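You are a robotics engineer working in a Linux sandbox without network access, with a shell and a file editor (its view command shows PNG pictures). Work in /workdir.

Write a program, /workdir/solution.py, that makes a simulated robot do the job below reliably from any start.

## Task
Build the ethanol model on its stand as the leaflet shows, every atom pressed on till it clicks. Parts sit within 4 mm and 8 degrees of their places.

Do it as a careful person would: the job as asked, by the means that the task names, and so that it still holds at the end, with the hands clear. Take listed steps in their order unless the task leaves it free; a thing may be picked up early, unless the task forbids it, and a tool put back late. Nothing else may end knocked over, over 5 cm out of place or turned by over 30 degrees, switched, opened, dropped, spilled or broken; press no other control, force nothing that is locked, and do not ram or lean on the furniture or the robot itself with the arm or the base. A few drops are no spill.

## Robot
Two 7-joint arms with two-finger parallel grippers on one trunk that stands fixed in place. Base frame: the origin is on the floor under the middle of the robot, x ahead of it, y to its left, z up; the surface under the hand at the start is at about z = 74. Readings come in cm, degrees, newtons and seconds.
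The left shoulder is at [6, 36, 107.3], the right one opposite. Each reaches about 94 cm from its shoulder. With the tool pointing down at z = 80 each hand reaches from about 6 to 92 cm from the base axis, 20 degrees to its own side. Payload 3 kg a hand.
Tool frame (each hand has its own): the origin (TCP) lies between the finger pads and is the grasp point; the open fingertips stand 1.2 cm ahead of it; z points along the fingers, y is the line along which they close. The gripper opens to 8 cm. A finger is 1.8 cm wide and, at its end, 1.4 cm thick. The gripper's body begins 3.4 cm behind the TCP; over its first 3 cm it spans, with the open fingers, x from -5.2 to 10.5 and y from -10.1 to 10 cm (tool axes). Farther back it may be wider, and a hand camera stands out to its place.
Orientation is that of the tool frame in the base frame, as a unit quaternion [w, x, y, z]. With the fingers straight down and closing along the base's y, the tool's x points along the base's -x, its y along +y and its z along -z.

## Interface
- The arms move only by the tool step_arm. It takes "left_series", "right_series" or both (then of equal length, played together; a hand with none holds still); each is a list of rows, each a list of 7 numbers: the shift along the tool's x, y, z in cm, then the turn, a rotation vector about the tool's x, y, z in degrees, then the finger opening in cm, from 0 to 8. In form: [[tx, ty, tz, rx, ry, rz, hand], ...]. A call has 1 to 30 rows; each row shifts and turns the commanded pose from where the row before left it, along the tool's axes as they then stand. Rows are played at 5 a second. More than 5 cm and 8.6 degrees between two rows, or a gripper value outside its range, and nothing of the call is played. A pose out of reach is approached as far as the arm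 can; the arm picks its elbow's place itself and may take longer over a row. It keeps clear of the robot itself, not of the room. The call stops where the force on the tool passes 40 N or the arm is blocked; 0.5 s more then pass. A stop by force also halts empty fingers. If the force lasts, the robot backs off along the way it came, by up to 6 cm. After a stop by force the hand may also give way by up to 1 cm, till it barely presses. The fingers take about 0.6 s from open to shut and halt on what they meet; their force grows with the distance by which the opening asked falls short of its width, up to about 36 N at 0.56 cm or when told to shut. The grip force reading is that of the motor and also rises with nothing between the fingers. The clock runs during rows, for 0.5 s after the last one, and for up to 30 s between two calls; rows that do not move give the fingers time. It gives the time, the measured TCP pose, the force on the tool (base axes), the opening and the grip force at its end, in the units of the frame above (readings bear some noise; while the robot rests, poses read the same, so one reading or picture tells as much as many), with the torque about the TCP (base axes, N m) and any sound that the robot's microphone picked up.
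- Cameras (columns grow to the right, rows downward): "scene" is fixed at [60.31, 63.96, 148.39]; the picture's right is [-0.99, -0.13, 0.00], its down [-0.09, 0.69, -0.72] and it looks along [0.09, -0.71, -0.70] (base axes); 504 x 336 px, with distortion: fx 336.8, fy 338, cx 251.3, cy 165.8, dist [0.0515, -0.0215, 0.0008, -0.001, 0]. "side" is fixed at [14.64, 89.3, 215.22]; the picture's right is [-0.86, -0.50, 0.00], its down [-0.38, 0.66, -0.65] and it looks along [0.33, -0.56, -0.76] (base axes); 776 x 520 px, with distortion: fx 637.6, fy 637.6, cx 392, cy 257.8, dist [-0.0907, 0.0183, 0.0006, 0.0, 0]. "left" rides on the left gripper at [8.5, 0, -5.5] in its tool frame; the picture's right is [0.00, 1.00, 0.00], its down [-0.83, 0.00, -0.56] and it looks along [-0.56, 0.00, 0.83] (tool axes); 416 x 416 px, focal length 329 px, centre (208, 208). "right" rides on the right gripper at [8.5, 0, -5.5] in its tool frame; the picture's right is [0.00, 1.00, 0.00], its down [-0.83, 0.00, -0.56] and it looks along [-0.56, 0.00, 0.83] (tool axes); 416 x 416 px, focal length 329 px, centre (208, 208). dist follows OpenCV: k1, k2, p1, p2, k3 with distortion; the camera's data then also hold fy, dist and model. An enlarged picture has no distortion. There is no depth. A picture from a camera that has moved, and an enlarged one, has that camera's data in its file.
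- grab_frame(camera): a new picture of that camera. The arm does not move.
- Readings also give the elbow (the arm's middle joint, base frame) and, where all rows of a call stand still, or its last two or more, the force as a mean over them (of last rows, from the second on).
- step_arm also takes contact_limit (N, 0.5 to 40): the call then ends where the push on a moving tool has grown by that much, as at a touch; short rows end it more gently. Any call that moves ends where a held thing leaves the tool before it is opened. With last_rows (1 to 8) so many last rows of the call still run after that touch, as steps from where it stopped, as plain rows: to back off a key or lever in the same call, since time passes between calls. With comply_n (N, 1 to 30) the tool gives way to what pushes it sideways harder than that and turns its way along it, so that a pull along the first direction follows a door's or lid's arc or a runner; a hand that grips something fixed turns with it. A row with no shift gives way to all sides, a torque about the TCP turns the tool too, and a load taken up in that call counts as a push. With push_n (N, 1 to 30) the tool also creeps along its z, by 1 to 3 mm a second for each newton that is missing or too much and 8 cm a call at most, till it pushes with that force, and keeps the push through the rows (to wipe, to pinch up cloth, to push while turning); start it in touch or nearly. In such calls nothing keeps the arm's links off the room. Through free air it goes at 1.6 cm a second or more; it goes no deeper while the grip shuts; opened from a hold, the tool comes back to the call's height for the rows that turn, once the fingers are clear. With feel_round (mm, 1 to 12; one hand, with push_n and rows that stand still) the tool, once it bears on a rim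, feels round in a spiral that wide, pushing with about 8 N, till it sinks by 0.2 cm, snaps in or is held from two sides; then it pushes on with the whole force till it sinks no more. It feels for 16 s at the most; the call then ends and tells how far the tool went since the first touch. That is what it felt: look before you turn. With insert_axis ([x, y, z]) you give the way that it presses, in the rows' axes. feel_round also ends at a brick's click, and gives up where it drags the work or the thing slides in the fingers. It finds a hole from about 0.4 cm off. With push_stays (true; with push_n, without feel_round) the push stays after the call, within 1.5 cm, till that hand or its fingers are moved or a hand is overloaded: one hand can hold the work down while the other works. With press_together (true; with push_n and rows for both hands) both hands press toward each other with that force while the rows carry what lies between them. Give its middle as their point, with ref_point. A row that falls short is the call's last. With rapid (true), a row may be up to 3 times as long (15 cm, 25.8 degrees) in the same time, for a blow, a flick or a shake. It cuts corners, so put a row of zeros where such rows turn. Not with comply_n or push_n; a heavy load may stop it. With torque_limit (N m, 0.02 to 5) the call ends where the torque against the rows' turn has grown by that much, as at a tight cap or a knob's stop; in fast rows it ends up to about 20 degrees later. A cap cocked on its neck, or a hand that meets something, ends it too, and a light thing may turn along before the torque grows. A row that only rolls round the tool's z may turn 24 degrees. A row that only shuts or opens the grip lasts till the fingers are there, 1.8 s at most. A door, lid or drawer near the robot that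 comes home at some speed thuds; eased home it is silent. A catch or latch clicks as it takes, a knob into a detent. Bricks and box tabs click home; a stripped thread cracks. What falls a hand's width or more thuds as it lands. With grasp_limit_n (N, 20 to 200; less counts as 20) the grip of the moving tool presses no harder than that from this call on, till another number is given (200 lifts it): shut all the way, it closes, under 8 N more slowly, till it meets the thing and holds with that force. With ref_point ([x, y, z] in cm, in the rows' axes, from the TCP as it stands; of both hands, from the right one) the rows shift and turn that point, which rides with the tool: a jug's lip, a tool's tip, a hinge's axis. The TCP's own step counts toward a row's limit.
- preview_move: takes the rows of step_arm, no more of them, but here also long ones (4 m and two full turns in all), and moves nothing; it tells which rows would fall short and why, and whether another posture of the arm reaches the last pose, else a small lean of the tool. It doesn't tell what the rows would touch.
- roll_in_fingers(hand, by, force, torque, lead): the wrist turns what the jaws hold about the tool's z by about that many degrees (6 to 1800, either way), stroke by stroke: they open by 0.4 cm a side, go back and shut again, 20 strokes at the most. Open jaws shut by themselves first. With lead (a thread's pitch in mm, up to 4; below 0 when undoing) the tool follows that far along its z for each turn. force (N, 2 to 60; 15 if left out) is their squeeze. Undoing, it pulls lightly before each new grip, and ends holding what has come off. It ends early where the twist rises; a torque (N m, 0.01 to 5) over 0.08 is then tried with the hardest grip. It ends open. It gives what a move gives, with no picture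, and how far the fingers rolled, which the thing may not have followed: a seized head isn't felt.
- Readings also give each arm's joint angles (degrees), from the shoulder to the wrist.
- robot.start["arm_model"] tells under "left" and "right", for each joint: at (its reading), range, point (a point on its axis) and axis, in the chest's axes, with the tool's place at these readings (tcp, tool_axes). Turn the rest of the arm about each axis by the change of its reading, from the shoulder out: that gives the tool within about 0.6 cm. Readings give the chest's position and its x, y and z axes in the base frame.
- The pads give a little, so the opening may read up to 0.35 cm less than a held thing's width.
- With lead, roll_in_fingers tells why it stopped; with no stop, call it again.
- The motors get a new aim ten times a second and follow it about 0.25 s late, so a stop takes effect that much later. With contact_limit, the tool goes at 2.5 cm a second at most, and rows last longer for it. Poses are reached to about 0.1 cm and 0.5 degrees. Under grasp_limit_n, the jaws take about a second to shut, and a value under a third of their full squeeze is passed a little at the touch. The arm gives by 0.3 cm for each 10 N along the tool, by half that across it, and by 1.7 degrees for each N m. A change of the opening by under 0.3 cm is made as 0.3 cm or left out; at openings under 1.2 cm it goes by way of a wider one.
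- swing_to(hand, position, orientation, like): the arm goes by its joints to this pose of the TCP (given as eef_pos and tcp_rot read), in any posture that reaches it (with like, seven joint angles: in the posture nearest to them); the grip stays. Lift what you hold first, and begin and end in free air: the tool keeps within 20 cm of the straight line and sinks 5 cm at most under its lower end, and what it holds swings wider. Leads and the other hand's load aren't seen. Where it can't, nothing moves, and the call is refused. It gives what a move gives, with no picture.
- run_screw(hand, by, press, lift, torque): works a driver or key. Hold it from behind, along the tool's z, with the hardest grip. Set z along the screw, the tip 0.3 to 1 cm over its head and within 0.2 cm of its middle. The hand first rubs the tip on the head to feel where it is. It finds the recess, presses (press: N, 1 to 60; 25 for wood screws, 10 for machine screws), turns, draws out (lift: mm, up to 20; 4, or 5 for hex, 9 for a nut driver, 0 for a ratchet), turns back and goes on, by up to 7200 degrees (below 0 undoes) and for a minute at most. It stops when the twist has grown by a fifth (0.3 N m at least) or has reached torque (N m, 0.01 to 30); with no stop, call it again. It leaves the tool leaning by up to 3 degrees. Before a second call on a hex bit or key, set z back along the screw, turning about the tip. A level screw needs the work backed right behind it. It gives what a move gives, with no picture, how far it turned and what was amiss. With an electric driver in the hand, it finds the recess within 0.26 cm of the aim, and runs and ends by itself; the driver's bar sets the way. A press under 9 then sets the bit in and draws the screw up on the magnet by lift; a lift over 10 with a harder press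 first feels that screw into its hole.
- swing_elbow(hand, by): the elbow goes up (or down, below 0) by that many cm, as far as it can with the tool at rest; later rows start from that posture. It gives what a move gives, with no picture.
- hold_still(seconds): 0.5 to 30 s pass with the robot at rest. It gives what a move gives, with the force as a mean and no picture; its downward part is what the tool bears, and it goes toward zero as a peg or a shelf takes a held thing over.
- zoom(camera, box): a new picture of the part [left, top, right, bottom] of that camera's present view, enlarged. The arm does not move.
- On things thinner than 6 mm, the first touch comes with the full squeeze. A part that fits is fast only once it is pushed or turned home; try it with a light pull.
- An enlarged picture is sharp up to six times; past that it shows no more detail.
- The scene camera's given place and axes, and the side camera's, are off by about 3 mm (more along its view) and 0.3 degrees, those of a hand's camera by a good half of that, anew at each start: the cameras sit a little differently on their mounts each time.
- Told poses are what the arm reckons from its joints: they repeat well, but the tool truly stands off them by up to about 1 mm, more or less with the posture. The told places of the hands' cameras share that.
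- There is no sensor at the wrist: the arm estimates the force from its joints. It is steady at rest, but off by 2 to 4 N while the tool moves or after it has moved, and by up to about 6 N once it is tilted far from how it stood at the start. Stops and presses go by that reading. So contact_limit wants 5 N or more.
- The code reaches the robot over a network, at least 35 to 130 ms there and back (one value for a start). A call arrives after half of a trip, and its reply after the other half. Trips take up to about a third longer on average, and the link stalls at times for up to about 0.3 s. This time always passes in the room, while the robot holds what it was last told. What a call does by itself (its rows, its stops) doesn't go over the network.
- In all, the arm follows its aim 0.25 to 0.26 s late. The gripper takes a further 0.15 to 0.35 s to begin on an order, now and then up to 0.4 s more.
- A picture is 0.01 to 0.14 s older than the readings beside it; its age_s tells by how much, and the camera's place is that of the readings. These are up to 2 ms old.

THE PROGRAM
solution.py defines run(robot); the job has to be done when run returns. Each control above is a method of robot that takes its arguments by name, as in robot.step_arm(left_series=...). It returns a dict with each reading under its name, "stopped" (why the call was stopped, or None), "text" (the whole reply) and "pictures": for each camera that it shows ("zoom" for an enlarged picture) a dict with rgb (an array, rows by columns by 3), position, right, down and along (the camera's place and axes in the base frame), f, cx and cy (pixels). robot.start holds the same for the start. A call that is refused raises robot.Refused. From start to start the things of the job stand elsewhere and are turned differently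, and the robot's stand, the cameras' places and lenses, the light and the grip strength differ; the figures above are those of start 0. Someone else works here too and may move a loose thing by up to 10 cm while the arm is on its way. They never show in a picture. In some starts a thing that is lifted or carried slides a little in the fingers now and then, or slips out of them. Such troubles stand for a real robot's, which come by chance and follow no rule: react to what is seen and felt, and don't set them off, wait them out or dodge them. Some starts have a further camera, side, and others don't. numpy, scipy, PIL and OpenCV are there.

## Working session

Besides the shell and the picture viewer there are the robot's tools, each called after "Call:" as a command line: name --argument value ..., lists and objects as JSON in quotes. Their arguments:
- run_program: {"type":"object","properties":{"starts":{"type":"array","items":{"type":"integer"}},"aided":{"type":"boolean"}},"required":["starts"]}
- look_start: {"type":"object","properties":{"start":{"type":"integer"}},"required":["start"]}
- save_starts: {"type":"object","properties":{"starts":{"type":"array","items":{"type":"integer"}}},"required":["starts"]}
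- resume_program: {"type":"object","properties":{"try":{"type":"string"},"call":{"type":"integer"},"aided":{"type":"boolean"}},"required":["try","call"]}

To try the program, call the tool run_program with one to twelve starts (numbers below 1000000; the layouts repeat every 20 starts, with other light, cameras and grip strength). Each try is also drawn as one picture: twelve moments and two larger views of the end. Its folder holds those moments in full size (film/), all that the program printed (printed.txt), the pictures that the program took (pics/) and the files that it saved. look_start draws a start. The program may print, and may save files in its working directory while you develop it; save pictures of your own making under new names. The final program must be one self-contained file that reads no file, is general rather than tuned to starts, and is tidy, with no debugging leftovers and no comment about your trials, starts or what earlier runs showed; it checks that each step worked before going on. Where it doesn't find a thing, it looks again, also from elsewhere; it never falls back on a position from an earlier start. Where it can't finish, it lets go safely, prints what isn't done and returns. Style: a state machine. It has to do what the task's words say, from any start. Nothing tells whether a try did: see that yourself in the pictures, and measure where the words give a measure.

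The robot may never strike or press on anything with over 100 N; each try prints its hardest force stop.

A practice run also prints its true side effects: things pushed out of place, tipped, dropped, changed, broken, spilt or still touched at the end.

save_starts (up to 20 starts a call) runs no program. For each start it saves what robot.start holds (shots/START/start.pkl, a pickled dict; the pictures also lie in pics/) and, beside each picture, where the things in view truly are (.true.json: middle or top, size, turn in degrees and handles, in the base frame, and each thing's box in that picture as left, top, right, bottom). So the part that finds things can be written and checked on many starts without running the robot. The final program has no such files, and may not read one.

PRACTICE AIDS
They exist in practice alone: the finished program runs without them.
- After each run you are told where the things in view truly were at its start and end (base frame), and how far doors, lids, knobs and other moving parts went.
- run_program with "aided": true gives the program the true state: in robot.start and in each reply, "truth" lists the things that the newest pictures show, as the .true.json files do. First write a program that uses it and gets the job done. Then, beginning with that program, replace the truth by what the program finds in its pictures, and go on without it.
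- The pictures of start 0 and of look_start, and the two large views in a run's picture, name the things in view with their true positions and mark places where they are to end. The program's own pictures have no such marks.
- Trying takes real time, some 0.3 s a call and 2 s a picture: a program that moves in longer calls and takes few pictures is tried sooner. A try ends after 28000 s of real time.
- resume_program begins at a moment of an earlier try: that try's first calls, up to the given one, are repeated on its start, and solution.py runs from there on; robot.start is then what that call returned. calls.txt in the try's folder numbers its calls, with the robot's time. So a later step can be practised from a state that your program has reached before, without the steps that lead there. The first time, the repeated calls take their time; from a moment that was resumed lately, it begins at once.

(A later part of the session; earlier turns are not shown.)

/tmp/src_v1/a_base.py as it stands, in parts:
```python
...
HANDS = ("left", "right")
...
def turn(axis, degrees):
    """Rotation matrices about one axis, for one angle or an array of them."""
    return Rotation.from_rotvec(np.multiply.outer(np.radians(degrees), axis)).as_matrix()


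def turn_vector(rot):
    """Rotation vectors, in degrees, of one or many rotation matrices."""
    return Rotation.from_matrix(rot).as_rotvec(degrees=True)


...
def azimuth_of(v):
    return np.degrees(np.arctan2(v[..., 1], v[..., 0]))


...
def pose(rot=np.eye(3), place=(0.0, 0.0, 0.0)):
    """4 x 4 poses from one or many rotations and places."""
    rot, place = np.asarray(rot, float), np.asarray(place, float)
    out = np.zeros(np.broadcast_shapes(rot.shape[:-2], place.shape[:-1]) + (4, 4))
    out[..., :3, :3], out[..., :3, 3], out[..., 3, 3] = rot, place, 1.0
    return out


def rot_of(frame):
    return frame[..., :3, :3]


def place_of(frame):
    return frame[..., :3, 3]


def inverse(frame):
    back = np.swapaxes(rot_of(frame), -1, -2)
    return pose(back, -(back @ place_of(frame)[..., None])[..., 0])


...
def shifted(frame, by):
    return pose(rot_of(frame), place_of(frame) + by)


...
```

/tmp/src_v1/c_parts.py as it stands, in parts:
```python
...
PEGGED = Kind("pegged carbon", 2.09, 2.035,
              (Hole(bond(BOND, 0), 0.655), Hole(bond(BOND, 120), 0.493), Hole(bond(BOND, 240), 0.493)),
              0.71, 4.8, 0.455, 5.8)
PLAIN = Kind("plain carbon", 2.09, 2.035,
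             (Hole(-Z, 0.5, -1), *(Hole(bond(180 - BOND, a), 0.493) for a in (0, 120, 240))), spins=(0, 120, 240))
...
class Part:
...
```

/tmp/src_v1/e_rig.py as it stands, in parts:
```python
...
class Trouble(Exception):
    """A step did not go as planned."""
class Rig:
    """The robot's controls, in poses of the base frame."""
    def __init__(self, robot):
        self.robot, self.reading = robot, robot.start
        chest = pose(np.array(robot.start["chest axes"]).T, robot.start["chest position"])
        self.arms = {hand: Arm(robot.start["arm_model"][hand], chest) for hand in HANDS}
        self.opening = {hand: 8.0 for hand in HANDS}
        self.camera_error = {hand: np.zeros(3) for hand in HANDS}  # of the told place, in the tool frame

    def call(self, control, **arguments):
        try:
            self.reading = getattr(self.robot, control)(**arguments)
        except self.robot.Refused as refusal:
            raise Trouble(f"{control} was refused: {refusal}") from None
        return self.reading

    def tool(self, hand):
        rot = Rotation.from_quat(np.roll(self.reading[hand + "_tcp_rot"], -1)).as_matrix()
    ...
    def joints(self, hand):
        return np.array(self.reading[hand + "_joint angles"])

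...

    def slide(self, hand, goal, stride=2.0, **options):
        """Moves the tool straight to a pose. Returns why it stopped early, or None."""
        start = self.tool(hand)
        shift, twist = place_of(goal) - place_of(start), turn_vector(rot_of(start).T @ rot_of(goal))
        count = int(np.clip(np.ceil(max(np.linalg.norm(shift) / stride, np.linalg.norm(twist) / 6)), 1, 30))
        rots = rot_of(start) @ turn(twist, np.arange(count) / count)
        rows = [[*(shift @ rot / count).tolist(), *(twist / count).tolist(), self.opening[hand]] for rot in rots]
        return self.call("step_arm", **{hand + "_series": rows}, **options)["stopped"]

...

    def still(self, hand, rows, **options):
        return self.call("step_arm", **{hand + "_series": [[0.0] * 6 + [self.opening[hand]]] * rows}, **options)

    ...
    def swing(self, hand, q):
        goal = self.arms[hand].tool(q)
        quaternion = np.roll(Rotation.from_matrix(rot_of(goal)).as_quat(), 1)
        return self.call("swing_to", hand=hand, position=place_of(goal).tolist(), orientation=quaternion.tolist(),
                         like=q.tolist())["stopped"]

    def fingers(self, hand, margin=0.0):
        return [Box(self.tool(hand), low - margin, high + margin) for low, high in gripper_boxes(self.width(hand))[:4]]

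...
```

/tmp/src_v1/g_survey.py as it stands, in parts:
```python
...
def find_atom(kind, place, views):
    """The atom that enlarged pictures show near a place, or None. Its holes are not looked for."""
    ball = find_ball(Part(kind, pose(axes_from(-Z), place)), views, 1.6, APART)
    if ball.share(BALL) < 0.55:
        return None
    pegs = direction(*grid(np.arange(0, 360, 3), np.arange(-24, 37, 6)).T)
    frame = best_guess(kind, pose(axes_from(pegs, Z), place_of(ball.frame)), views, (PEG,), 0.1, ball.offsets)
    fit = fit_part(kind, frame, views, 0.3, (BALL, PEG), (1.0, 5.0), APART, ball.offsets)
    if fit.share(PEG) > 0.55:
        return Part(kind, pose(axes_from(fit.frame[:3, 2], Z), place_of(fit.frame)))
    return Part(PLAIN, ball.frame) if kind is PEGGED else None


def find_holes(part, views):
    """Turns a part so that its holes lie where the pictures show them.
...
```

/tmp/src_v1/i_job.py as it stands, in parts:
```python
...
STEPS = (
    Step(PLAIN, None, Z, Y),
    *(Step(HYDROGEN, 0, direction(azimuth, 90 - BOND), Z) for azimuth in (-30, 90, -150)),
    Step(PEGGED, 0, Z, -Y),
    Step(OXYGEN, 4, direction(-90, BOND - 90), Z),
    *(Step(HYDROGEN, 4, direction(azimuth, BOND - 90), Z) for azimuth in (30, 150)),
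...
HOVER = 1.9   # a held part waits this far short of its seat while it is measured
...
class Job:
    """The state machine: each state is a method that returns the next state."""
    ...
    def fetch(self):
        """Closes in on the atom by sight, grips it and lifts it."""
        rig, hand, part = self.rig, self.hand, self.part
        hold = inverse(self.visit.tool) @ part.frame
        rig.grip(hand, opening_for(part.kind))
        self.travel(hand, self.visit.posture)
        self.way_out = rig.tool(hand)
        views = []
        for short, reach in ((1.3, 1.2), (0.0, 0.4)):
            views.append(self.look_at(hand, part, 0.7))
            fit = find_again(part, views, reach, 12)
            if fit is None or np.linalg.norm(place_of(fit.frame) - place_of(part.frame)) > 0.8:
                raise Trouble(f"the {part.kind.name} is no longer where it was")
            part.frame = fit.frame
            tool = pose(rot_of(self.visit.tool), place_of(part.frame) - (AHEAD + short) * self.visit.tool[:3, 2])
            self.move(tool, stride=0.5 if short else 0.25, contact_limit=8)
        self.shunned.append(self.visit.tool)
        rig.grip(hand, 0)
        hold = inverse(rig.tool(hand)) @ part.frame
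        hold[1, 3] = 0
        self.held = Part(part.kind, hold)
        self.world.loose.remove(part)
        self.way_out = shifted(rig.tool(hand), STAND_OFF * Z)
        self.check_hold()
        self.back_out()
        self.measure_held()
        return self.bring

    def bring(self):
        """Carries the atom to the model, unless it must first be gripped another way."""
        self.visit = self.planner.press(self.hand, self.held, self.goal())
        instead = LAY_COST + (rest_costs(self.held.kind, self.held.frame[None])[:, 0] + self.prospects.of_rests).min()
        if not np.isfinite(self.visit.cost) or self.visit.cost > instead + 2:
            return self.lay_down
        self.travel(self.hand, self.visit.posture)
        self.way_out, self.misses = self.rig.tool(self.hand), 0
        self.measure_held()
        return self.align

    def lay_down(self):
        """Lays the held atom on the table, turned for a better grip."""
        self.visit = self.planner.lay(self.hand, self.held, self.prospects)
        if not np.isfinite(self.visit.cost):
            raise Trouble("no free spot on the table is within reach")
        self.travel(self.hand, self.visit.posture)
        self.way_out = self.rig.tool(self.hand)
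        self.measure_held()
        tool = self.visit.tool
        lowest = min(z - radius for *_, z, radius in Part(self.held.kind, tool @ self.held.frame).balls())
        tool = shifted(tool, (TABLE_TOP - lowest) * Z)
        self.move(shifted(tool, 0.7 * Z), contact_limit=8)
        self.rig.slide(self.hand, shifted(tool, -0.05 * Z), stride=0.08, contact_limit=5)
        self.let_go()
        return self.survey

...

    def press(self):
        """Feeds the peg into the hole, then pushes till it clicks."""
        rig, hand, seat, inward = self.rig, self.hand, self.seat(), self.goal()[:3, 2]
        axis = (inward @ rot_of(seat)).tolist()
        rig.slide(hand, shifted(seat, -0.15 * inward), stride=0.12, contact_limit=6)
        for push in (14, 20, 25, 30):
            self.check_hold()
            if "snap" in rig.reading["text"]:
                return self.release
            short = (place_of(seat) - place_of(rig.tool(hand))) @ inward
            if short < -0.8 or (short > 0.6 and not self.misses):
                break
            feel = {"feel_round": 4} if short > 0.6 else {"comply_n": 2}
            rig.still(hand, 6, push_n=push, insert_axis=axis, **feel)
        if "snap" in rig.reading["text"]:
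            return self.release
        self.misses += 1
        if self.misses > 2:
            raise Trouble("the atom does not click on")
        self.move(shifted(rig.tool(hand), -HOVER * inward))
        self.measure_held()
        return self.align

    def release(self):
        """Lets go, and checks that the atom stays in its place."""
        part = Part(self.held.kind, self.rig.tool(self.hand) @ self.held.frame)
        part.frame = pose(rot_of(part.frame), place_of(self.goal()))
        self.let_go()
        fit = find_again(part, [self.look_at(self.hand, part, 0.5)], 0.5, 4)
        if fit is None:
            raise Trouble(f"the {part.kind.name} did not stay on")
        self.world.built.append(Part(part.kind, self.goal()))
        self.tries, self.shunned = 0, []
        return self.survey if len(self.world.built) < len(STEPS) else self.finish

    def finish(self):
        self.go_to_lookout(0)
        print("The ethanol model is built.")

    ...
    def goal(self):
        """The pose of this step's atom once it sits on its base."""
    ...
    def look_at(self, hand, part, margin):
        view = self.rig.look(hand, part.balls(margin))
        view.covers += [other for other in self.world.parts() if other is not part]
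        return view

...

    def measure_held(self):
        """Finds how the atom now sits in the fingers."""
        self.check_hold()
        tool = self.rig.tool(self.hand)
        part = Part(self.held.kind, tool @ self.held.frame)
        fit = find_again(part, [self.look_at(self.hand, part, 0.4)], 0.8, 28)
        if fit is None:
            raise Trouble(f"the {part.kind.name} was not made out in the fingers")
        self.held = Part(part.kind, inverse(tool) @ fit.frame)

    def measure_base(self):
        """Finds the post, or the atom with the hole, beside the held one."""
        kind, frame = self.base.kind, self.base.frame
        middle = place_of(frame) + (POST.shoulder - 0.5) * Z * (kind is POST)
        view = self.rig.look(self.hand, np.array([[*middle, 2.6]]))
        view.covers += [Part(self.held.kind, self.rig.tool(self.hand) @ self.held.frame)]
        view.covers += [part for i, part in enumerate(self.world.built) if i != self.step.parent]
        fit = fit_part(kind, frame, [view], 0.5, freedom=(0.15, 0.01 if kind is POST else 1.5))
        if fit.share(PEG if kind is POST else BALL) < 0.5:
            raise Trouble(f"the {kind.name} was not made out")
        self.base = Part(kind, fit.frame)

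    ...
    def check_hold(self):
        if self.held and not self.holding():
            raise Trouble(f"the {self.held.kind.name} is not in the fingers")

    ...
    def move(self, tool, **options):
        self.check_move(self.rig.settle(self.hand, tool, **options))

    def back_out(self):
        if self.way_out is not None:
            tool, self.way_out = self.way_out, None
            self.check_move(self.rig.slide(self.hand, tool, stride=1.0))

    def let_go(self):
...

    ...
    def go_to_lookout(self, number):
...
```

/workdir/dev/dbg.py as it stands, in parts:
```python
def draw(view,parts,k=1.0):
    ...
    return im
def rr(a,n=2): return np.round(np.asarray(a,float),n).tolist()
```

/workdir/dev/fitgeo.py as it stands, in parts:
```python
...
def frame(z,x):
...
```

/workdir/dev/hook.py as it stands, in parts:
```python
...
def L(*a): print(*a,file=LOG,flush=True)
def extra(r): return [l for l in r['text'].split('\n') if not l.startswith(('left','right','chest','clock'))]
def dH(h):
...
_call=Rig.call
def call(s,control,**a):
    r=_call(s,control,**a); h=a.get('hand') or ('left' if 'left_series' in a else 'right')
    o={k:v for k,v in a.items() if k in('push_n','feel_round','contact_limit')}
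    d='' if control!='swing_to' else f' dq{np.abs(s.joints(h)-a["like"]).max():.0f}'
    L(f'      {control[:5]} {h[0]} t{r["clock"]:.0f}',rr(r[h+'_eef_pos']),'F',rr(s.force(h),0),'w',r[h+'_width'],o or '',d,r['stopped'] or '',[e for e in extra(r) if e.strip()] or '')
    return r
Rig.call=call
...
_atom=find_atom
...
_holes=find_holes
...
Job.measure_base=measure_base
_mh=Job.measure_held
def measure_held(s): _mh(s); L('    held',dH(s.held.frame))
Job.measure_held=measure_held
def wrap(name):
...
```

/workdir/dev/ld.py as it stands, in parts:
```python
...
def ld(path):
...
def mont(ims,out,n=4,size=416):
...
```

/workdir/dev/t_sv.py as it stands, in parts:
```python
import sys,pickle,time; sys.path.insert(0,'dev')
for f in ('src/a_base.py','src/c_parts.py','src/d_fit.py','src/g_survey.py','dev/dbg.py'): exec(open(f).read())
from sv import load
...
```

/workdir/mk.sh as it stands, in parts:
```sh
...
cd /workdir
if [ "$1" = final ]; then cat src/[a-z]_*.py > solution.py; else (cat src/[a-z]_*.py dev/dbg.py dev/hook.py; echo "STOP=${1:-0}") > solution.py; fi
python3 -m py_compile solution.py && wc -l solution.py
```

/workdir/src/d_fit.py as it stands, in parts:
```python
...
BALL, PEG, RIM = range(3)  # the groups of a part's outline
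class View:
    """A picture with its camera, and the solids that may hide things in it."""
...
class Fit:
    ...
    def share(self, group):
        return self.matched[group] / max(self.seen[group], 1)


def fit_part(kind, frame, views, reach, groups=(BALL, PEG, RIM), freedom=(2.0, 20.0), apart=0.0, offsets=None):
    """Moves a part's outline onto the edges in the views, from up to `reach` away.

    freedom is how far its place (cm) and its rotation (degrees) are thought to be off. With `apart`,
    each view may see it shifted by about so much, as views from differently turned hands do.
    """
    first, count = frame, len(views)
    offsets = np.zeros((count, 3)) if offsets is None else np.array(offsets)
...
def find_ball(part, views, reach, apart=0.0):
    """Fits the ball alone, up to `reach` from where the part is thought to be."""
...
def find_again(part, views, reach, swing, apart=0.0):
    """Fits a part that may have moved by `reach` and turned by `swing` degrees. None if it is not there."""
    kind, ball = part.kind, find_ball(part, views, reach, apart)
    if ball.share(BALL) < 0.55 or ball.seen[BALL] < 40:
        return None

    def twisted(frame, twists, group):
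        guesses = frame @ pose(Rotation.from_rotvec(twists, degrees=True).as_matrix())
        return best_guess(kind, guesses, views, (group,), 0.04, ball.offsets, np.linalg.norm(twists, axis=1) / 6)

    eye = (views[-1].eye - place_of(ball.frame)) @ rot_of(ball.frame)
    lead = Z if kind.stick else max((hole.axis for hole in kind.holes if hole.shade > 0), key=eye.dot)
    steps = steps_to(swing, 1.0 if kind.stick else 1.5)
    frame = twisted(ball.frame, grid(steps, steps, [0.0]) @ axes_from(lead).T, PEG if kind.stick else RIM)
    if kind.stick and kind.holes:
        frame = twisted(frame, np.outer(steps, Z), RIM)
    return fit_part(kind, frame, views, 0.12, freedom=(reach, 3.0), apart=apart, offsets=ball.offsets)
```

```bash
cd /workdir && cat runs/012_start4/log.txt | cut -c1-200
```

```text
swing [0.02, 0.03, 0.01] [0.04, -0.08, -0.23]
1 [0.0, 0.0, 0.0, 0.0, 0.0, 0.0] {} err [0.02, 0.03, 0.02] [0.04, -0.08, -0.23] F [0.4, 0.6, 2.1] 
1 [0.0, 0.0, 0.0, 0.0, 0.0, 0.0] {} err [0.02, 0.03, 0.02] [0.04, -0.08, -0.23] F [0.3, 0.6, 2.0] 
5 [0.0, 0.0, 0.0, 0.0, 0.0, 0.0] {} err [0.02, 0.03, 0.02] [0.04, -0.08, -0.23] F [0.4, 0.5, 2.1] 
2 [1.0, 0.0, 0.0, 0.0, 0.0, 0.0] {} err [-0.01, -0.01, 0.03] [-0.09, -0.19, -0.13] F [0.9, 0.7, 1.8] 
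2 [0.0, 0.0, 0.0, 0.0, 0.0, 0.0] {} err [0.0, -0.01, 0.03] [0.04, -0.08, -0.23] F [0.9, 1.0, 1.6] 
1 [0.1, 0.0, 0.0, 0.0, 0.0, 0.0] {} err [-0.03, 0.05, 0.04] [0.04, -0.08, -0.23] F [0.1, 1.2, 1.4] 
1 [0.1, 0.0, 0.0, 0.0, 0.0, 0.0] {} err [0.01, -0.02, -0.04] [0.04, -0.08, -0.23] F [0.7, 1.5, 3.0] 
2 [-1.0, 0.0, 0.0, 0.0, 0.0, 0.0] {} err [-0.01, -0.02, -0.02] [0.04, -0.08, -0.23] F [1.9, 1.4, 1.8] 
2 [0.0, 0.0, 0.0, 0.0, 0.0, 0.0] {} err [-0.0, -0.01, -0.01] [0.04, -0.08, -0.23] F [1.9, 1.4, 1.9] 
1 [-0.1, 0.0, 0.0, 0.0, 0.0, 0.0] {} err [0.1, -0.01, -0.02] [0.04, -0.08, -0.23] F [1.9, 1.5, 1.9] 
1 [-0.1, 0.0, 0.0, 0.0, 0.0, 0.0] {} err [0.02, 0.0, 0.03] [0.04, -0.08, -0.23] F [0.0, 0.1, 2.4] 
2 [0.0, 1.0, 0.0, 0.0, 0.0, 0.0] {} err [0.01, -0.06, -0.01] [0.04, -0.08, -0.23] F [1.4, 2.5, 2.0] 
2 [0.0, 0.0, 0.0, 0.0, 0.0, 0.0] {} err [0.01, -0.07, -0.03] [0.04, -0.08, -0.23] F [1.2, 2.6, 2.1] 
1 [0.0, 0.1, 0.0, 0.0, 0.0, 0.0] {} err [0.02, -0.02, 0.01] [0.04, -0.08, -0.23] F [0.7, 2.1, 2.6] 
1 [0.0, 0.1, 0.0, 0.0, 0.0, 0.0] {} err [0.04, 0.03, 0.0] [0.04, -0.08, -0.23] F [-0.5, 0.5, 2.3] 
2 [0.0, -1.0, 0.0, 0.0, 0.0, 0.0] {} err [0.02, -0.03, -0.02] [-0.07, -0.19, -0.25] F [-2.0, 1.3, 2.5] 
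2 [0.0, 0.0, 0.0, 0.0, 0.0, 0.0] {} err [0.0, -0.06, -0.0] [0.04, -0.08, -0.23] F [-2.2, 1.4, 1.3] 
1 [0.0, -0.1, 0.0, 0.0, 0.0, 0.0] {} err [0.0, 0.04, -0.01] [0.04, -0.08, -0.23] F [-2.2, 1.5, 1.3] 
1 [0.0, -0.1, 0.0, 0.0, 0.0, 0.0] {} err [0.01, -0.0, -0.03] [0.04, -0.08, -0.23] F [-1.1, 1.5, 1.5] 
2 [0.0, 0.0, 1.0, 0.0, 0.0, 0.0] {} err [0.06, -0.03, -0.01] [0.04, -0.08, -0.23] F [0.6, 1.2, 1.4] 
2 [0.0, 0.0, 0.0, 0.0, 0.0, 0.0] {} err [0.04, -0.04, -0.03] [0.04, -0.08, -0.23] F [0.6, 1.1, 1.1] 
1 [0.0, 0.0, 0.1, 0.0, 0.0, 0.0] {} err [0.01, -0.04, -0.03] [0.04, -0.08, -0.23] F [1.2, 1.5, 0.9] 
1 [0.0, 0.0, 0.1, 0.0, 0.0, 0.0] {} err [-0.04, -0.03, -0.02] [0.04, -0.08, -0.23] F [0.2, -0.2, 2.1] 
2 [0.0, 0.0, -1.0, 0.0, 0.0, 0.0] {} err [-0.03, -0.04, 0.03] [0.04, -0.08, -0.23] F [0.0, 1.3, 2.1] 
2 [0.0, 0.0, 0.0, 0.0, 0.0, 0.0] {} err [0.0, -0.02, -0.01] [0.04, -0.08, -0.23] F [0.4, 1.0, 2.9] 
1 [0.0, 0.0, -0.1, 0.0, 0.0, 0.0] {} err [0.05, -0.0, -0.01] [0.04, -0.19, -0.23] F [-0.9, 1.6, 1.9] 
1 [0.0, 0.0, -0.1, 0.0, 0.0, 0.0] {} err [0.03, 0.03, -0.01] [0.04, -0.08, -0.23] F [0.6, 1.6, 2.8] 
2 [0.0, 0.0, 1.0, 0.0, 0.0, 0.0] {'contact_limit': 8} err [0.03, -0.01, 0.02] [0.04, -0.08, -0.23] F [0.8, 1.1, 1.3] 
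2 [0.0, 0.0, -1.0, 0.0, 0.0, 0.0] {'contact_limit': 8} err [0.04, -0.0, -0.01] [0.04, -0.19, -0.23] F [-0.8, 0.8, 1.6] 
2 [0.0, 0.0, 1.0, 0.0, 0.0, 0.0] {'contact_limit': 8} err [0.06, -0.0, -0.05] [0.04, -0.08, -0.23] F [0.2, 1.9, 2.7] 
2 [0.0, 0.0, -1.0, 0.0, 0.0, 0.0] {'contact_limit': 8} err [0.03, -0.01, 0.03] [0.04, -0.19, -0.23] F [-1.3, 1.2, 1.3] 
12 [0.0, 0.0, 0.15, 0.0, 0.0, 0.0] {} err [0.0, -0.03, 0.01] [0.04, -0.08, -0.23] F [-1.1, 2.8, 1.5] 
12 [0.0, 0.0, -0.15, 0.0, 0.0, 0.0] {} err [0.0, 0.06, 0.0] [0.04, -0.19, -0.23] F [-0.9, 0.6, 1.2] 
12 [0.0, 0.0, 0.15, 0.0, 0.0, 0.0] {} err [0.01, 0.05, -0.04] [0.04, -0.08, -0.23] F [-0.8, 0.0, 2.3] 
12 [0.0, 0.0, -0.15, 0.0, 0.0, 0.0] {} err [0.02, 0.05, -0.05] [0.04, -0.19, -0.23] F [-1.2, 0.8, -0.5] 
2 [0.0, 0.0, 0.0, 0.0, 0.0, 4.0] {} err [0.03, 0.04, -0.04] [0.09, -0.02, 0.06] F [0.8, 1.2, 1.8] 
2 [0.0, 0.0, 0.0, 4.0, 0.0, 0.0] {} err [0.01, -0.01, -0.08] [0.17, 0.04, -0.02] F [-0.1, 1.0, 2.1] 
2 [0.0, 0.0, 0.0, 0.0, 0.0, -4.0] {} err [-0.02, -0.0, -0.02] [0.02, -0.1, -0.11] F [-0.1, 1.5, 0.5] 
2 [0.0, 0.0, 0.0, -4.0, 0.0, 0.0] {} err [0.05, 0.04, -0.05] [0.19, -0.02, -0.06] F [-2.4, 2.7, 1.6] 
clock: 45.8
left_eef_pos: [62.03, 27.08, 110.19]
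left_tcp_rot: [0.0, 0.0, 1.0, 0.0]
left_wrist_force: [-0.5, 0.3, -1.0]
left_torque: [-0.13, -0.19, -0.03]
left_width: 8.0
left_finger_force: 0.1
left_joint angles: [5.3, 2.1, 3.8, 111.3, -0.2, 66.6, 9.1]
left_elbow: [15.31, 34.59, 138.6]
right_eef_pos: [53.97, -19.96, 98.06]
right_tcp_rot: [-0.183, 0.0, 0.983, -0.001]
right_wrist_force: [-2.4, 2.7, 1.6]
right_torque: [-0.04, -0.34, -0.05]
right_width: 8.0
right_finger_force: 0.1
right_joint angles: [14.4, 10.3, 2.1, 116.6, 5.6, 73.5, 14.0]
right_elbow: [19.3, -32.31, 136.9]
right joints allow a turn about the tool's z of: [100.0, -220.0]
chest position: [0.01, -0.01, 107.3]
chest axes: [[1.0, 0.0, -0.0001], [0.0, 1.0, -0.0001], [0.0001, 0.0001, 1.0]]
```

```bash
cd /workdir
python3 - <<'EOF'
p='src/e_rig.py'; s=open(p).read()
s=s.replace('''        self.opening = {hand: 8.0 for hand in HANDS}
''','''        self.opening = {hand: 8.0 for hand in HANDS}
        self.aim = {hand: self.tool(hand) for hand in HANDS}       # the commanded poses, from which rows count
''')
a=s.index('    def slide(self'); b=s.index('    def still(self')
s=s[:a]+'''    def is_there(self, hand):
        error = inverse(self.aim[hand]) @ self.tool(hand)
        return np.linalg.norm(place_of(error)) < 0.13 and np.linalg.norm(turn_vector(rot_of(error))) < 0.6

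    def slide(self, hand, goal, stride=2.0, **options):
        """Moves the tool straight to a pose. Returns why it stopped early, or None."""
        start = self.aim[hand] if self.is_there(hand) else self.tool(hand)
        self.aim[hand] = goal
        shift, twist = place_of(goal) - place_of(start), turn_vector(rot_of(start).T @ rot_of(goal))
        count = int(np.clip(np.ceil(max(np.linalg.norm(shift) / stride, np.linalg.norm(twist) / 6)), 1, 30))
        rots = rot_of(start) @ turn(twist, np.arange(count) / count)
        rows = [[*(shift @ rot / count).tolist(), *(twist / count).tolist(), self.opening[hand]] for rot in rots]
        return self.call("step_arm", **{hand + "_series": rows}, **options)["stopped"]

    def settle(self, hand, goal, **options):
        """Slides to a pose, with corrections till the tool reads that it is there."""
        for _ in range(3):
            stopped = self.slide(hand, goal, **options)
            if stopped or self.is_there(hand):
                break
        return stopped

'''+s[b:]
s=s.replace('''        goal = self.arms[hand].tool(q)
        quaternion''','''        goal = self.aim[hand] = self.arms[hand].tool(q)
        quaternion''')
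open(p,'w').write(s)

p='src/d_fit.py'; s=open(p).read()
s=s.replace('''        return self.matched[group] / max(self.seen[group], 1)
''','''        return self.matched[group] / max(self.seen[group], 1)

    def shows_ball(self):
        return self.share(BALL) > 0.55 and self.seen[BALL] >= 40

    def shows_turn(self):
        """Whether the peg and a ring were found, as far as they should be in sight."""
        return all(self.seen[group] < 15 or self.matched[group] >= min(0.5 * self.seen[group], most)
                   for group, most in ((PEG, 40), (RIM, 18)))
''')
s=s.replace("    if ball.share(BALL) < 0.55 or ball.seen[BALL] < 40:\n        return None\n\n    def twisted","    if not ball.shows_ball():\n        return None\n\n    def twisted")
s=s.replace('''    return fit_part(kind, frame, views, 0.12, freedom=(reach, 3.0), apart=apart, offsets=ball.offsets)
''','''    fit = fit_part(kind, frame, views, 0.12, freedom=(reach, 3.0), apart=apart, offsets=ball.offsets)
    return fit if fit.shows_ball() and fit.shows_turn() else None
''')
open(p,'w').write(s)

p='src/g_survey.py'; s=open(p).read()
s=s.replace("    if ball.share(BALL) < 0.55:\n","    if not ball.shows_ball():\n")
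open(p,'w').write(s)

p='src/i_job.py'; s=open(p).read()
a=s.index('    def press(self):'); b=s.index('    def finish(self):')
s=s[:a]+'''    def press(self):
        """Feeds the peg into the hole, then pushes ever harder till it clicks."""
        rig, hand, seat, inward = self.rig, self.hand, self.seat(), self.goal()[:3, 2]
        axis = (inward @ rot_of(seat)).tolist()
        rig.slide(hand, shifted(seat, -0.25 * inward), stride=0.12, contact_limit=8)
        options = {"comply_n": 2}
        for push in (8, 14, 20, 25, 30):
            if rig.clicked:
                break
            rig.still(hand, 6, push_n=push, insert_axis=axis, **options)
            self.check_hold()
            short = (place_of(seat) - place_of(rig.tool(hand))) @ inward
            if short < -0.8 or (short > 0.6 and (not self.misses or "feel_round" in options)):
                break
            options = {"feel_round": 4} if short > 0.6 else {"comply_n": 2}
        if rig.clicked:
            return self.release
        self.misses += 1
        if self.misses > 2:
            raise Trouble("the atom does not click on")
        self.move(shifted(rig.tool(hand), -HOVER * inward), stride=0.5)
        self.measure_held()
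        return self.align

    def release(self):
        """Lets go, and checks that the atom stays in its place."""
        part = Part(self.held.kind, self.goal())
        self.world.built.append(part)
        self.let_go()
        if not find_ball(part, [self.look_at(self.hand, part, 0.5)], 0.5).shows_ball():
            self.go_to_lookout(0)
            if not any(find_ball(part, [self.look_at(hand, part, 0.8)], 0.8).shows_ball() for hand in HANDS):
                self.world.built.pop()
                raise Trouble(f"the {part.kind.name} did not stay on")
        self.tries, self.shunned = 0, []
        return self.survey if len(self.world.built) < len(STEPS) else self.finish

'''+s[b:]
s=s.replace('''        self.way_out = self.rig.tool(self.hand)
        self.measure_held()
        tool = self.visit.tool
''','''        self.way_out = self.rig.tool(self.hand)
        self.sight_held()
        tool = self.visit.tool
''')
a=s.index('    def measure_held(self):'); b=s.index('    def measure_base(self):')
s=s[:a]+'''    def sight_held(self):
        """Finds how the atom now sits in the fingers. Returns whether it was made out."""
        self.check_hold()
        tool = self.rig.tool(self.hand)
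        part = Part(self.held.kind, tool @ self.held.frame)
        fit = find_again(part, [self.look_at(self.hand, part, 0.6)], 0.8, 28)
        if fit is not None:
            self.held = Part(part.kind, inverse(tool) @ fit.frame)
        return fit is not None

    def measure_held(self):
        if not self.sight_held():
            raise Trouble(f"the {self.held.kind.name} was not made out in the fingers")

'''+s[b:]
s=s.replace("        self.back_out()\n        self.measure_held()\n        return self.bring","        self.back_out()\n        self.sight_held()\n        return self.bring")
s=s.replace("        self.way_out, self.misses = self.rig.tool(self.hand), 0\n        self.measure_held()\n","        self.way_out, self.misses, self.rig.clicked = self.rig.tool(self.hand), 0, False\n        self.sight_held()\n")
open(p,'w').write(s)

p='src/e_rig.py'; s=open(p).read()
s=s.replace('''        self.camera_error = {''','''        self.clicked = False
        self.camera_error = {''')
s=s.replace('''from None
        return self.reading
''','''from None
        self.clicked |= "snap" in self.reading["text"]
        return self.reading
''')
open(p,'w').write(s)

p='dev/hook.py'; s=open(p).read()
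s=s.replace('''_mh=Job.measure_held
def measure_held(s): _mh(s); L('    held',dH(s.held.frame))
Job.measure_held=measure_held''','''_mh=Job.sight_held
def sight_held(s): r=_mh(s); L('    held',dH(s.held.frame)); return r
Job.sight_held=sight_held''')
s=s.replace("""    r=_call(s,control,**a); h=a.get('hand') or ('left' if 'left_series' in a else 'right')
""","""    h=a.get('hand') or ('left' if 'left_series' in a else 'right'); t0=s.tool(h); r=_call(s,control,**a)
""")
s=s.replace("""    d='' if control!='swing_to' else f' dq{np.abs(s.joints(h)-a["like"]).max():.0f}'
""","""    d='' if control!='swing_to' else f' dq{np.abs(s.joints(h)-a["like"]).max():.0f}'
    if 'push_n' in a: d='turn'+str(rr(turn_vector(rot_of(s.tool(h))@rot_of(t0).T),1))
""")
s=s.replace("def extra(r): return [l for","def extra(r): return [l[:160] for")
s+='''
'''
open(p,'w').write(s)
EOF
cat dev/t_sv.py; cat > dev/t_atom.py <<'EOF'
exec(open('/workdir/dev/ld.py').read())
import time
run=sys.argv[1]; ims=[]
for f in sorted(glob.glob(f'/workdir/runs/{run}*/f*_atom.pkl')+glob.glob(f'/workdir/runs/{run}*/f*_holes.pkl')):
    n=int(f.split('/')[-1][1:4])
    if len(sys.argv)>2 and str(n) not in sys.argv[2:]: continue
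    k,vs,(fr,)=ld(f); t=time.time()
    if 'atom' in f:
        p=find_atom(PEGGED if k is PLAIN else k,place_of(fr),vs)
        print(n,rr(place_of(fr),1),p and (p.kind.name[:3],rr(place_of(p.frame)),rr(azimuth_of(p.frame[:3,2]),0),rr(np.degrees(np.arcsin(p.frame[2,2])),0)),f'{time.time()-t:.1f}s')
    else:
        fr,d=find_holes(Part(k,fr),vs); p=Part(k,fr); print(n,'holes',k.name[:3],'x',rr(fr[:3,0]),'z',rr(fr[:3,2]),len(d),f'{time.time()-t:.1f}s')
    ims.append(draw(vs[-1],[p] if p else []))
mont(ims[:24],'/tmp/m.png',6,330)
EOF
python3 dev/t_atom.py 011; grep -E "atom#|holes#" runs/011_start4/log.txt | cut -c1-140
```

```text
import sys,pickle,time; sys.path.insert(0,'dev')
for f in ('src/a_base.py','src/c_parts.py','src/d_fit.py','src/g_survey.py','dev/dbg.py'): exec(open(f).read())
from sv import load
def ov(p):
    v=View(p[0])
    for lo,hi in gripper_boxes(8)[:4]: v.blank(Box(p[1],lo-.2,hi+.2).corners())
    return v
NM={'plain carbon atom':PEGGED,'pegged carbon atom':PEGGED,'oxygen atom':OXYGEN,'hydrogen atom':HYDROGEN}
for s in map(int,sys.argv[1:]):
    pics,S,truth=load(s); views=[ov(p) for p in pics[2:]]
    t0=time.time()
    st=find_stand(views); lf=find_leaflet(views,st)
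    if lf is not None:
        for v in views: v.blank(carry(lf,np.r_[np.array(LEAFLET.lines)[:,0],[(19.3,21,0),(19.3,-21,0)]]))
    bs=find_boards(views,st); sp=find_spots(views,st)
    tr=[t for t in truth if t['name'] in NM]
    D=np.array([[np.linalg.norm((p-t['centre'])[:2]) if NM[t['name']] is k else 99 for t in tr] for k,p,_ in sp]); sc=np.array([c for *_,c in sp])
    best=[(sc*(D[:,j]<3.3)).max() for j in range(len(tr))]
    print(s,len(bs),len(tr),len(sp),'worst',tr[np.argmin(best)]['name'][:6],rr(min(best)),'false',[(k.name[0],rr(p[:2]-st[:2,3],0),rr(c)) for (k,p,c),d in zip(sp,D.min(1)) if d>3.3][:4],rr(time.time()-t0,1))
1 [60.4, -31.7, 77.0] ('oxy', [60.38, -31.67, 76.8], 4.0, 0.0) 0.5s
2 [48.6, -45.9, 77.0] ('peg', [49.61, -46.39, 75.44], 163.0, -15.0) 0.3s
3 [53.6, -27.7, 77.0] ('pla', [53.25, -27.87, 77.72], 0.0, -90.0) 0.5s
4 [57.1, 9.8, 76.4] ('hyd', [56.72, 9.64, 76.37], 8.0, 0.0) 0.5s
5 [47.9, 8.6, 76.4] ('hyd', [47.67, 8.57, 76.52], 8.0, 0.0) 0.2s
6 [55.4, 22.1, 76.4] ('hyd', [55.05, 22.07, 76.5], 8.0, 0.0) 0.2s
7 [46.1, 20.8, 76.4] ('hyd', [45.99, 20.8, 76.49], 8.0, 1.0) 0.2s
8 [46.9, 14.8, 76.4] ('hyd', [46.85, 14.67, 76.47], 8.0, 1.0) 0.2s
9 [56.4, 16.1, 76.4] ('hyd', [55.93, 15.94, 76.46], 8.0, 0.0) 0.2s
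10 holes pla x [0.9, -0.44, 0.03] z [0.03, -0.01, -1.0] 0 2.3s
25 [66.4, -2.9, 77.0] ('pla', [67.91, -1.65, 76.17], 0.0, -90.0) 0.5s
26 holes pla x [0.57, -0.82, 0.02] z [0.02, -0.01, -1.0] 0 2.3s
32 [38.6, -4.2, 77.0] ('pla', [39.0, -3.13, 75.9], 0.0, -90.0) 0.6s
33 holes pla x [-0.16, 0.98, -0.12] z [-0.75, -0.2, -0.62] 136 2.3s
34 holes pla x [1.0, -0.05, 0.01] z [0.0, -0.03, -1.0] 0 3.4s
39 [66.9, -1.2, 77.0] ('pla', [67.92, -1.87, 75.87], 0.0, -90.0) 0.5s
40 holes pla x [0.47, -0.57, 0.67] z [0.34, -0.58, -0.74] 0 2.3s
46 [66.1, -11.2, 77.0] ('pla', [67.86, -9.97, 75.88], 0.0, -90.0) 0.5s
47 holes pla x [0.79, 0.55, -0.27] z [-0.53, 0.39, -0.75] 0 2.4s
53 [73.9, -37.7, 77.0] ('pla', [75.86, -37.67, 75.98], 0.0, -90.0) 0.5s
54 [73.9, -35.2, 77.0] ('pla', [75.02, -36.96, 76.29], 0.0, -90.0) 0.5s
55 holes pla x [-0.06, 0.96, -0.29] z [-0.6, -0.26, -0.75] 0 2.4s
61 [66.1, -15.2, 77.0] ('peg', [67.89, -14.04, 75.82], 132.0, 36.0) 0.5s
62 holes pla x [0.77, 0.58, -0.26] z [-0.54, 0.38, -0.75] 0 2.3s
    atom#1 oxy [60.4, -31.7, 77.0] ('oxy', [60.4, -31.7, 76.8], 4.0, 0.0) [223, 120, 0]/[240, 126, 0]
    atom#2 peg [48.6, -45.9, 77.0] ('peg', [49.6, -46.4, 75.4], 163.0, -13.0) [107, 59, 0]/[107, 65, 0]
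    atom#3 peg [53.6, -27.7, 77.0] ('pla', [53.3, -27.9, 77.7], 0.0, -90.0) [225, 0, 0]/[240, 0, 0]
    atom#4 hyd [57.1, 9.8, 76.4] ('hyd', [56.7, 9.6, 76.4], 8.0, 0.0) [240, 122, 0]/[240, 128, 0]
    atom#5 hyd [47.9, 8.6, 76.4] ('hyd', [47.7, 8.6, 76.5], 8.0, 0.0) [120, 66, 0]/[120, 66, 0]
    atom#6 hyd [55.4, 22.1, 76.4] ('hyd', [55.1, 22.1, 76.5], 8.0, 0.0) [120, 66, 0]/[120, 66, 0]
    atom#7 hyd [46.1, 20.8, 76.4] ('hyd', [46.0, 20.8, 76.5], 8.0, 1.0) [120, 66, 0]/[120, 66, 0]
    atom#8 hyd [46.9, 14.8, 76.4] ('hyd', [46.9, 14.7, 76.4], 8.0, 1.0) [120, 64, 0]/[120, 66, 0]
    atom#9 hyd [56.4, 16.1, 76.4] ('hyd', [56.0, 15.9, 76.4], 8.0, 0.0) [120, 65, 0]/[120, 66, 0]
    holes#10 pla x [0.9, -0.44, 0.03] z [0.03, -0.01, -1.0] doubt 0 [228, 0, 68]/[240, 0, 90]
    atom#25 peg [66.4, -2.9, 77.0] ('pla', [68.2, -1.4, 75.8], 0.0, -90.0) [208, 0, 0]/[240, 0, 0]
    holes#26 pla x [0.57, -0.82, 0.02] z [0.02, -0.02, -1.0] doubt 0 [210, 0, 54]/[240, 0, 90]
    atom#32 peg [38.6, -4.2, 77.0] ('pla', [39.0, -3.1, 75.9], 0.0, -90.0) [210, 0, 0]/[240, 0, 0]
    holes#33 pla x [0.65, 0.76, 0.0] z [0.02, -0.02, -1.0] doubt 124 [218, 0, 32]/[240, 0, 60]
    holes#34 pla x [1.0, -0.05, 0.01] z [0.0, -0.03, -1.0] doubt 0 [341, 0, 62]/[360, 0, 90]
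    atom#39 peg [66.9, -1.2, 77.0] ('pla', [67.9, -1.8, 75.9], 0.0, -90.0) [212, 0, 0]/[240, 0, 0]
    holes#40 pla x [0.47, -0.57, 0.67] z [0.34, -0.58, -0.74] doubt 0 [213, 0, 38]/[240, 0, 60]
    atom#46 peg [66.1, -11.2, 77.0] ('pla', [68.0, -9.9, 75.8], 0.0, -90.0) [226, 0, 0]/[240, 0, 0]
    holes#47 pla x [0.79, 0.55, -0.26] z [-0.53, 0.4, -0.75] doubt 0 [225, 0, 88]/[240, 0, 90]
    atom#53 peg [73.9, -37.7, 77.0] ('pla', [76.2, -37.7, 75.7], 0.0, -90.0) [235, 0, 0]/[240, 0, 0]
    atom#54 peg [73.9, -35.2, 77.0] ('pla', [75.6, -36.9, 76.1], 0.0, -90.0) [136, 0, 0]/[240, 0, 0]
    holes#55 pla x [-0.06, 0.96, -0.29] z [-0.6, -0.26, -0.75] doubt 0 [234, 0, 85]/[240, 0, 90]
    atom#61 peg [66.1, -15.2, 77.0] ('pla', [68.0, -14.0, 75.8], 0.0, -90.0) [232, 0, 0]/[240, 0, 0]
    holes#62 pla x [0.77, 0.58, -0.25] z [-0.53, 0.39, -0.75] doubt 0 [231, 0, 88]/[240, 0, 90]
```

```bash
cd /workdir && time python3 dev/t_sv.py $(seq 0 19) 2>&1 | cut -c1-170
```

```text
Traceback (most recent call last):
  File "/workdir/dev/t_sv.py", line 15, in <module>
    bs=find_boards(views,st); sp=find_spots(views,st)
  File "<string>", line 76, in find_boards
  File "<string>", line 70, in on_table
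NameError: name 'TABLE' is not defined
real	0m1.716s
user	0m1.785s
sys	0m0.136s
```

```bash
cd /workdir && sed -i "s#'src/d_fit.py','src/g_survey.py'#'src/d_fit.py','src/f_world.py','src/g_survey.py'#; s#for k,p,_ in sp\]); sc=np.array(\[c for \*_,c in sp\])#for k,p in sp]); sc=np.ones(len(sp))#; s#rr(c)) for (k,p,c),d#) for (k,p),d#" dev/t_sv.py && cat > /tmp/a.py <<'EOF'
exec(open('/workdir/dev/ld.py').read())
ims=[]
for n in (61,2,54):
    k,vs,(fr,)=ld(f'/workdir/runs/011_start4/f{n:03d}_*.pkl'); p=find_atom(PEGGED,place_of(fr),vs)
    ims+=[draw(v,[p]) for v in vs]
mont(ims,'/tmp/m.png',5,380)
EOF
python3 /tmp/a.py;  time python3 dev/t_sv.py $(seq 0 19) 2>&1 | cut -c1-150
```

```text
0 2 9 12 worst plain  1.0 false [('h', [10.0, -4.0])] 1.7
1 2 9 10 worst plain  1.0 false [] 1.8
2 2 9 12 worst plain  1.0 false [('h', [-18.0, -30.0])] 1.8
3 2 9 12 worst plain  1.0 false [('h', [5.0, -26.0])] 1.8
4 2 9 14 worst plain  1.0 false [('h', [10.0, -24.0])] 1.8
5 2 9 14 worst plain  1.0 false [('h', [8.0, -25.0])] 1.8
6 2 9 12 worst plain  1.0 false [('p', [9.0, -6.0]), ('h', [1.0, -23.0])] 1.8
7 2 9 14 worst plain  1.0 false [('p', [-2.0, -8.0])] 1.8
8 2 9 14 worst plain  1.0 false [('h', [14.0, -12.0])] 1.8
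9 2 9 13 worst plain  1.0 false [('h', [4.0, -8.0])] 1.8
10 2 9 14 worst plain  1.0 false [] 1.8
11 2 9 11 worst plain  1.0 false [] 1.8
12 2 9 12 worst plain  1.0 false [] 1.8
13 2 9 12 worst plain  1.0 false [] 1.8
14 2 9 11 worst plain  1.0 false [] 1.8
15 2 9 12 worst plain  1.0 false [('h', [2.0, -31.0]), ('h', [-6.0, -6.0])] 1.8
16 2 9 14 worst plain  1.0 false [('p', [6.0, -10.0]), ('h', [12.0, -15.0]), ('h', [-18.0, -18.0])] 1.8
17 2 9 15 worst plain  1.0 false [('h', [12.0, -28.0])] 1.7
18 2 9 12 worst plain  1.0 false [] 1.7
19 2 9 14 worst plain  1.0 false [] 1.8
real	0m36.012s
user	0m35.078s
sys	0m1.439s
```

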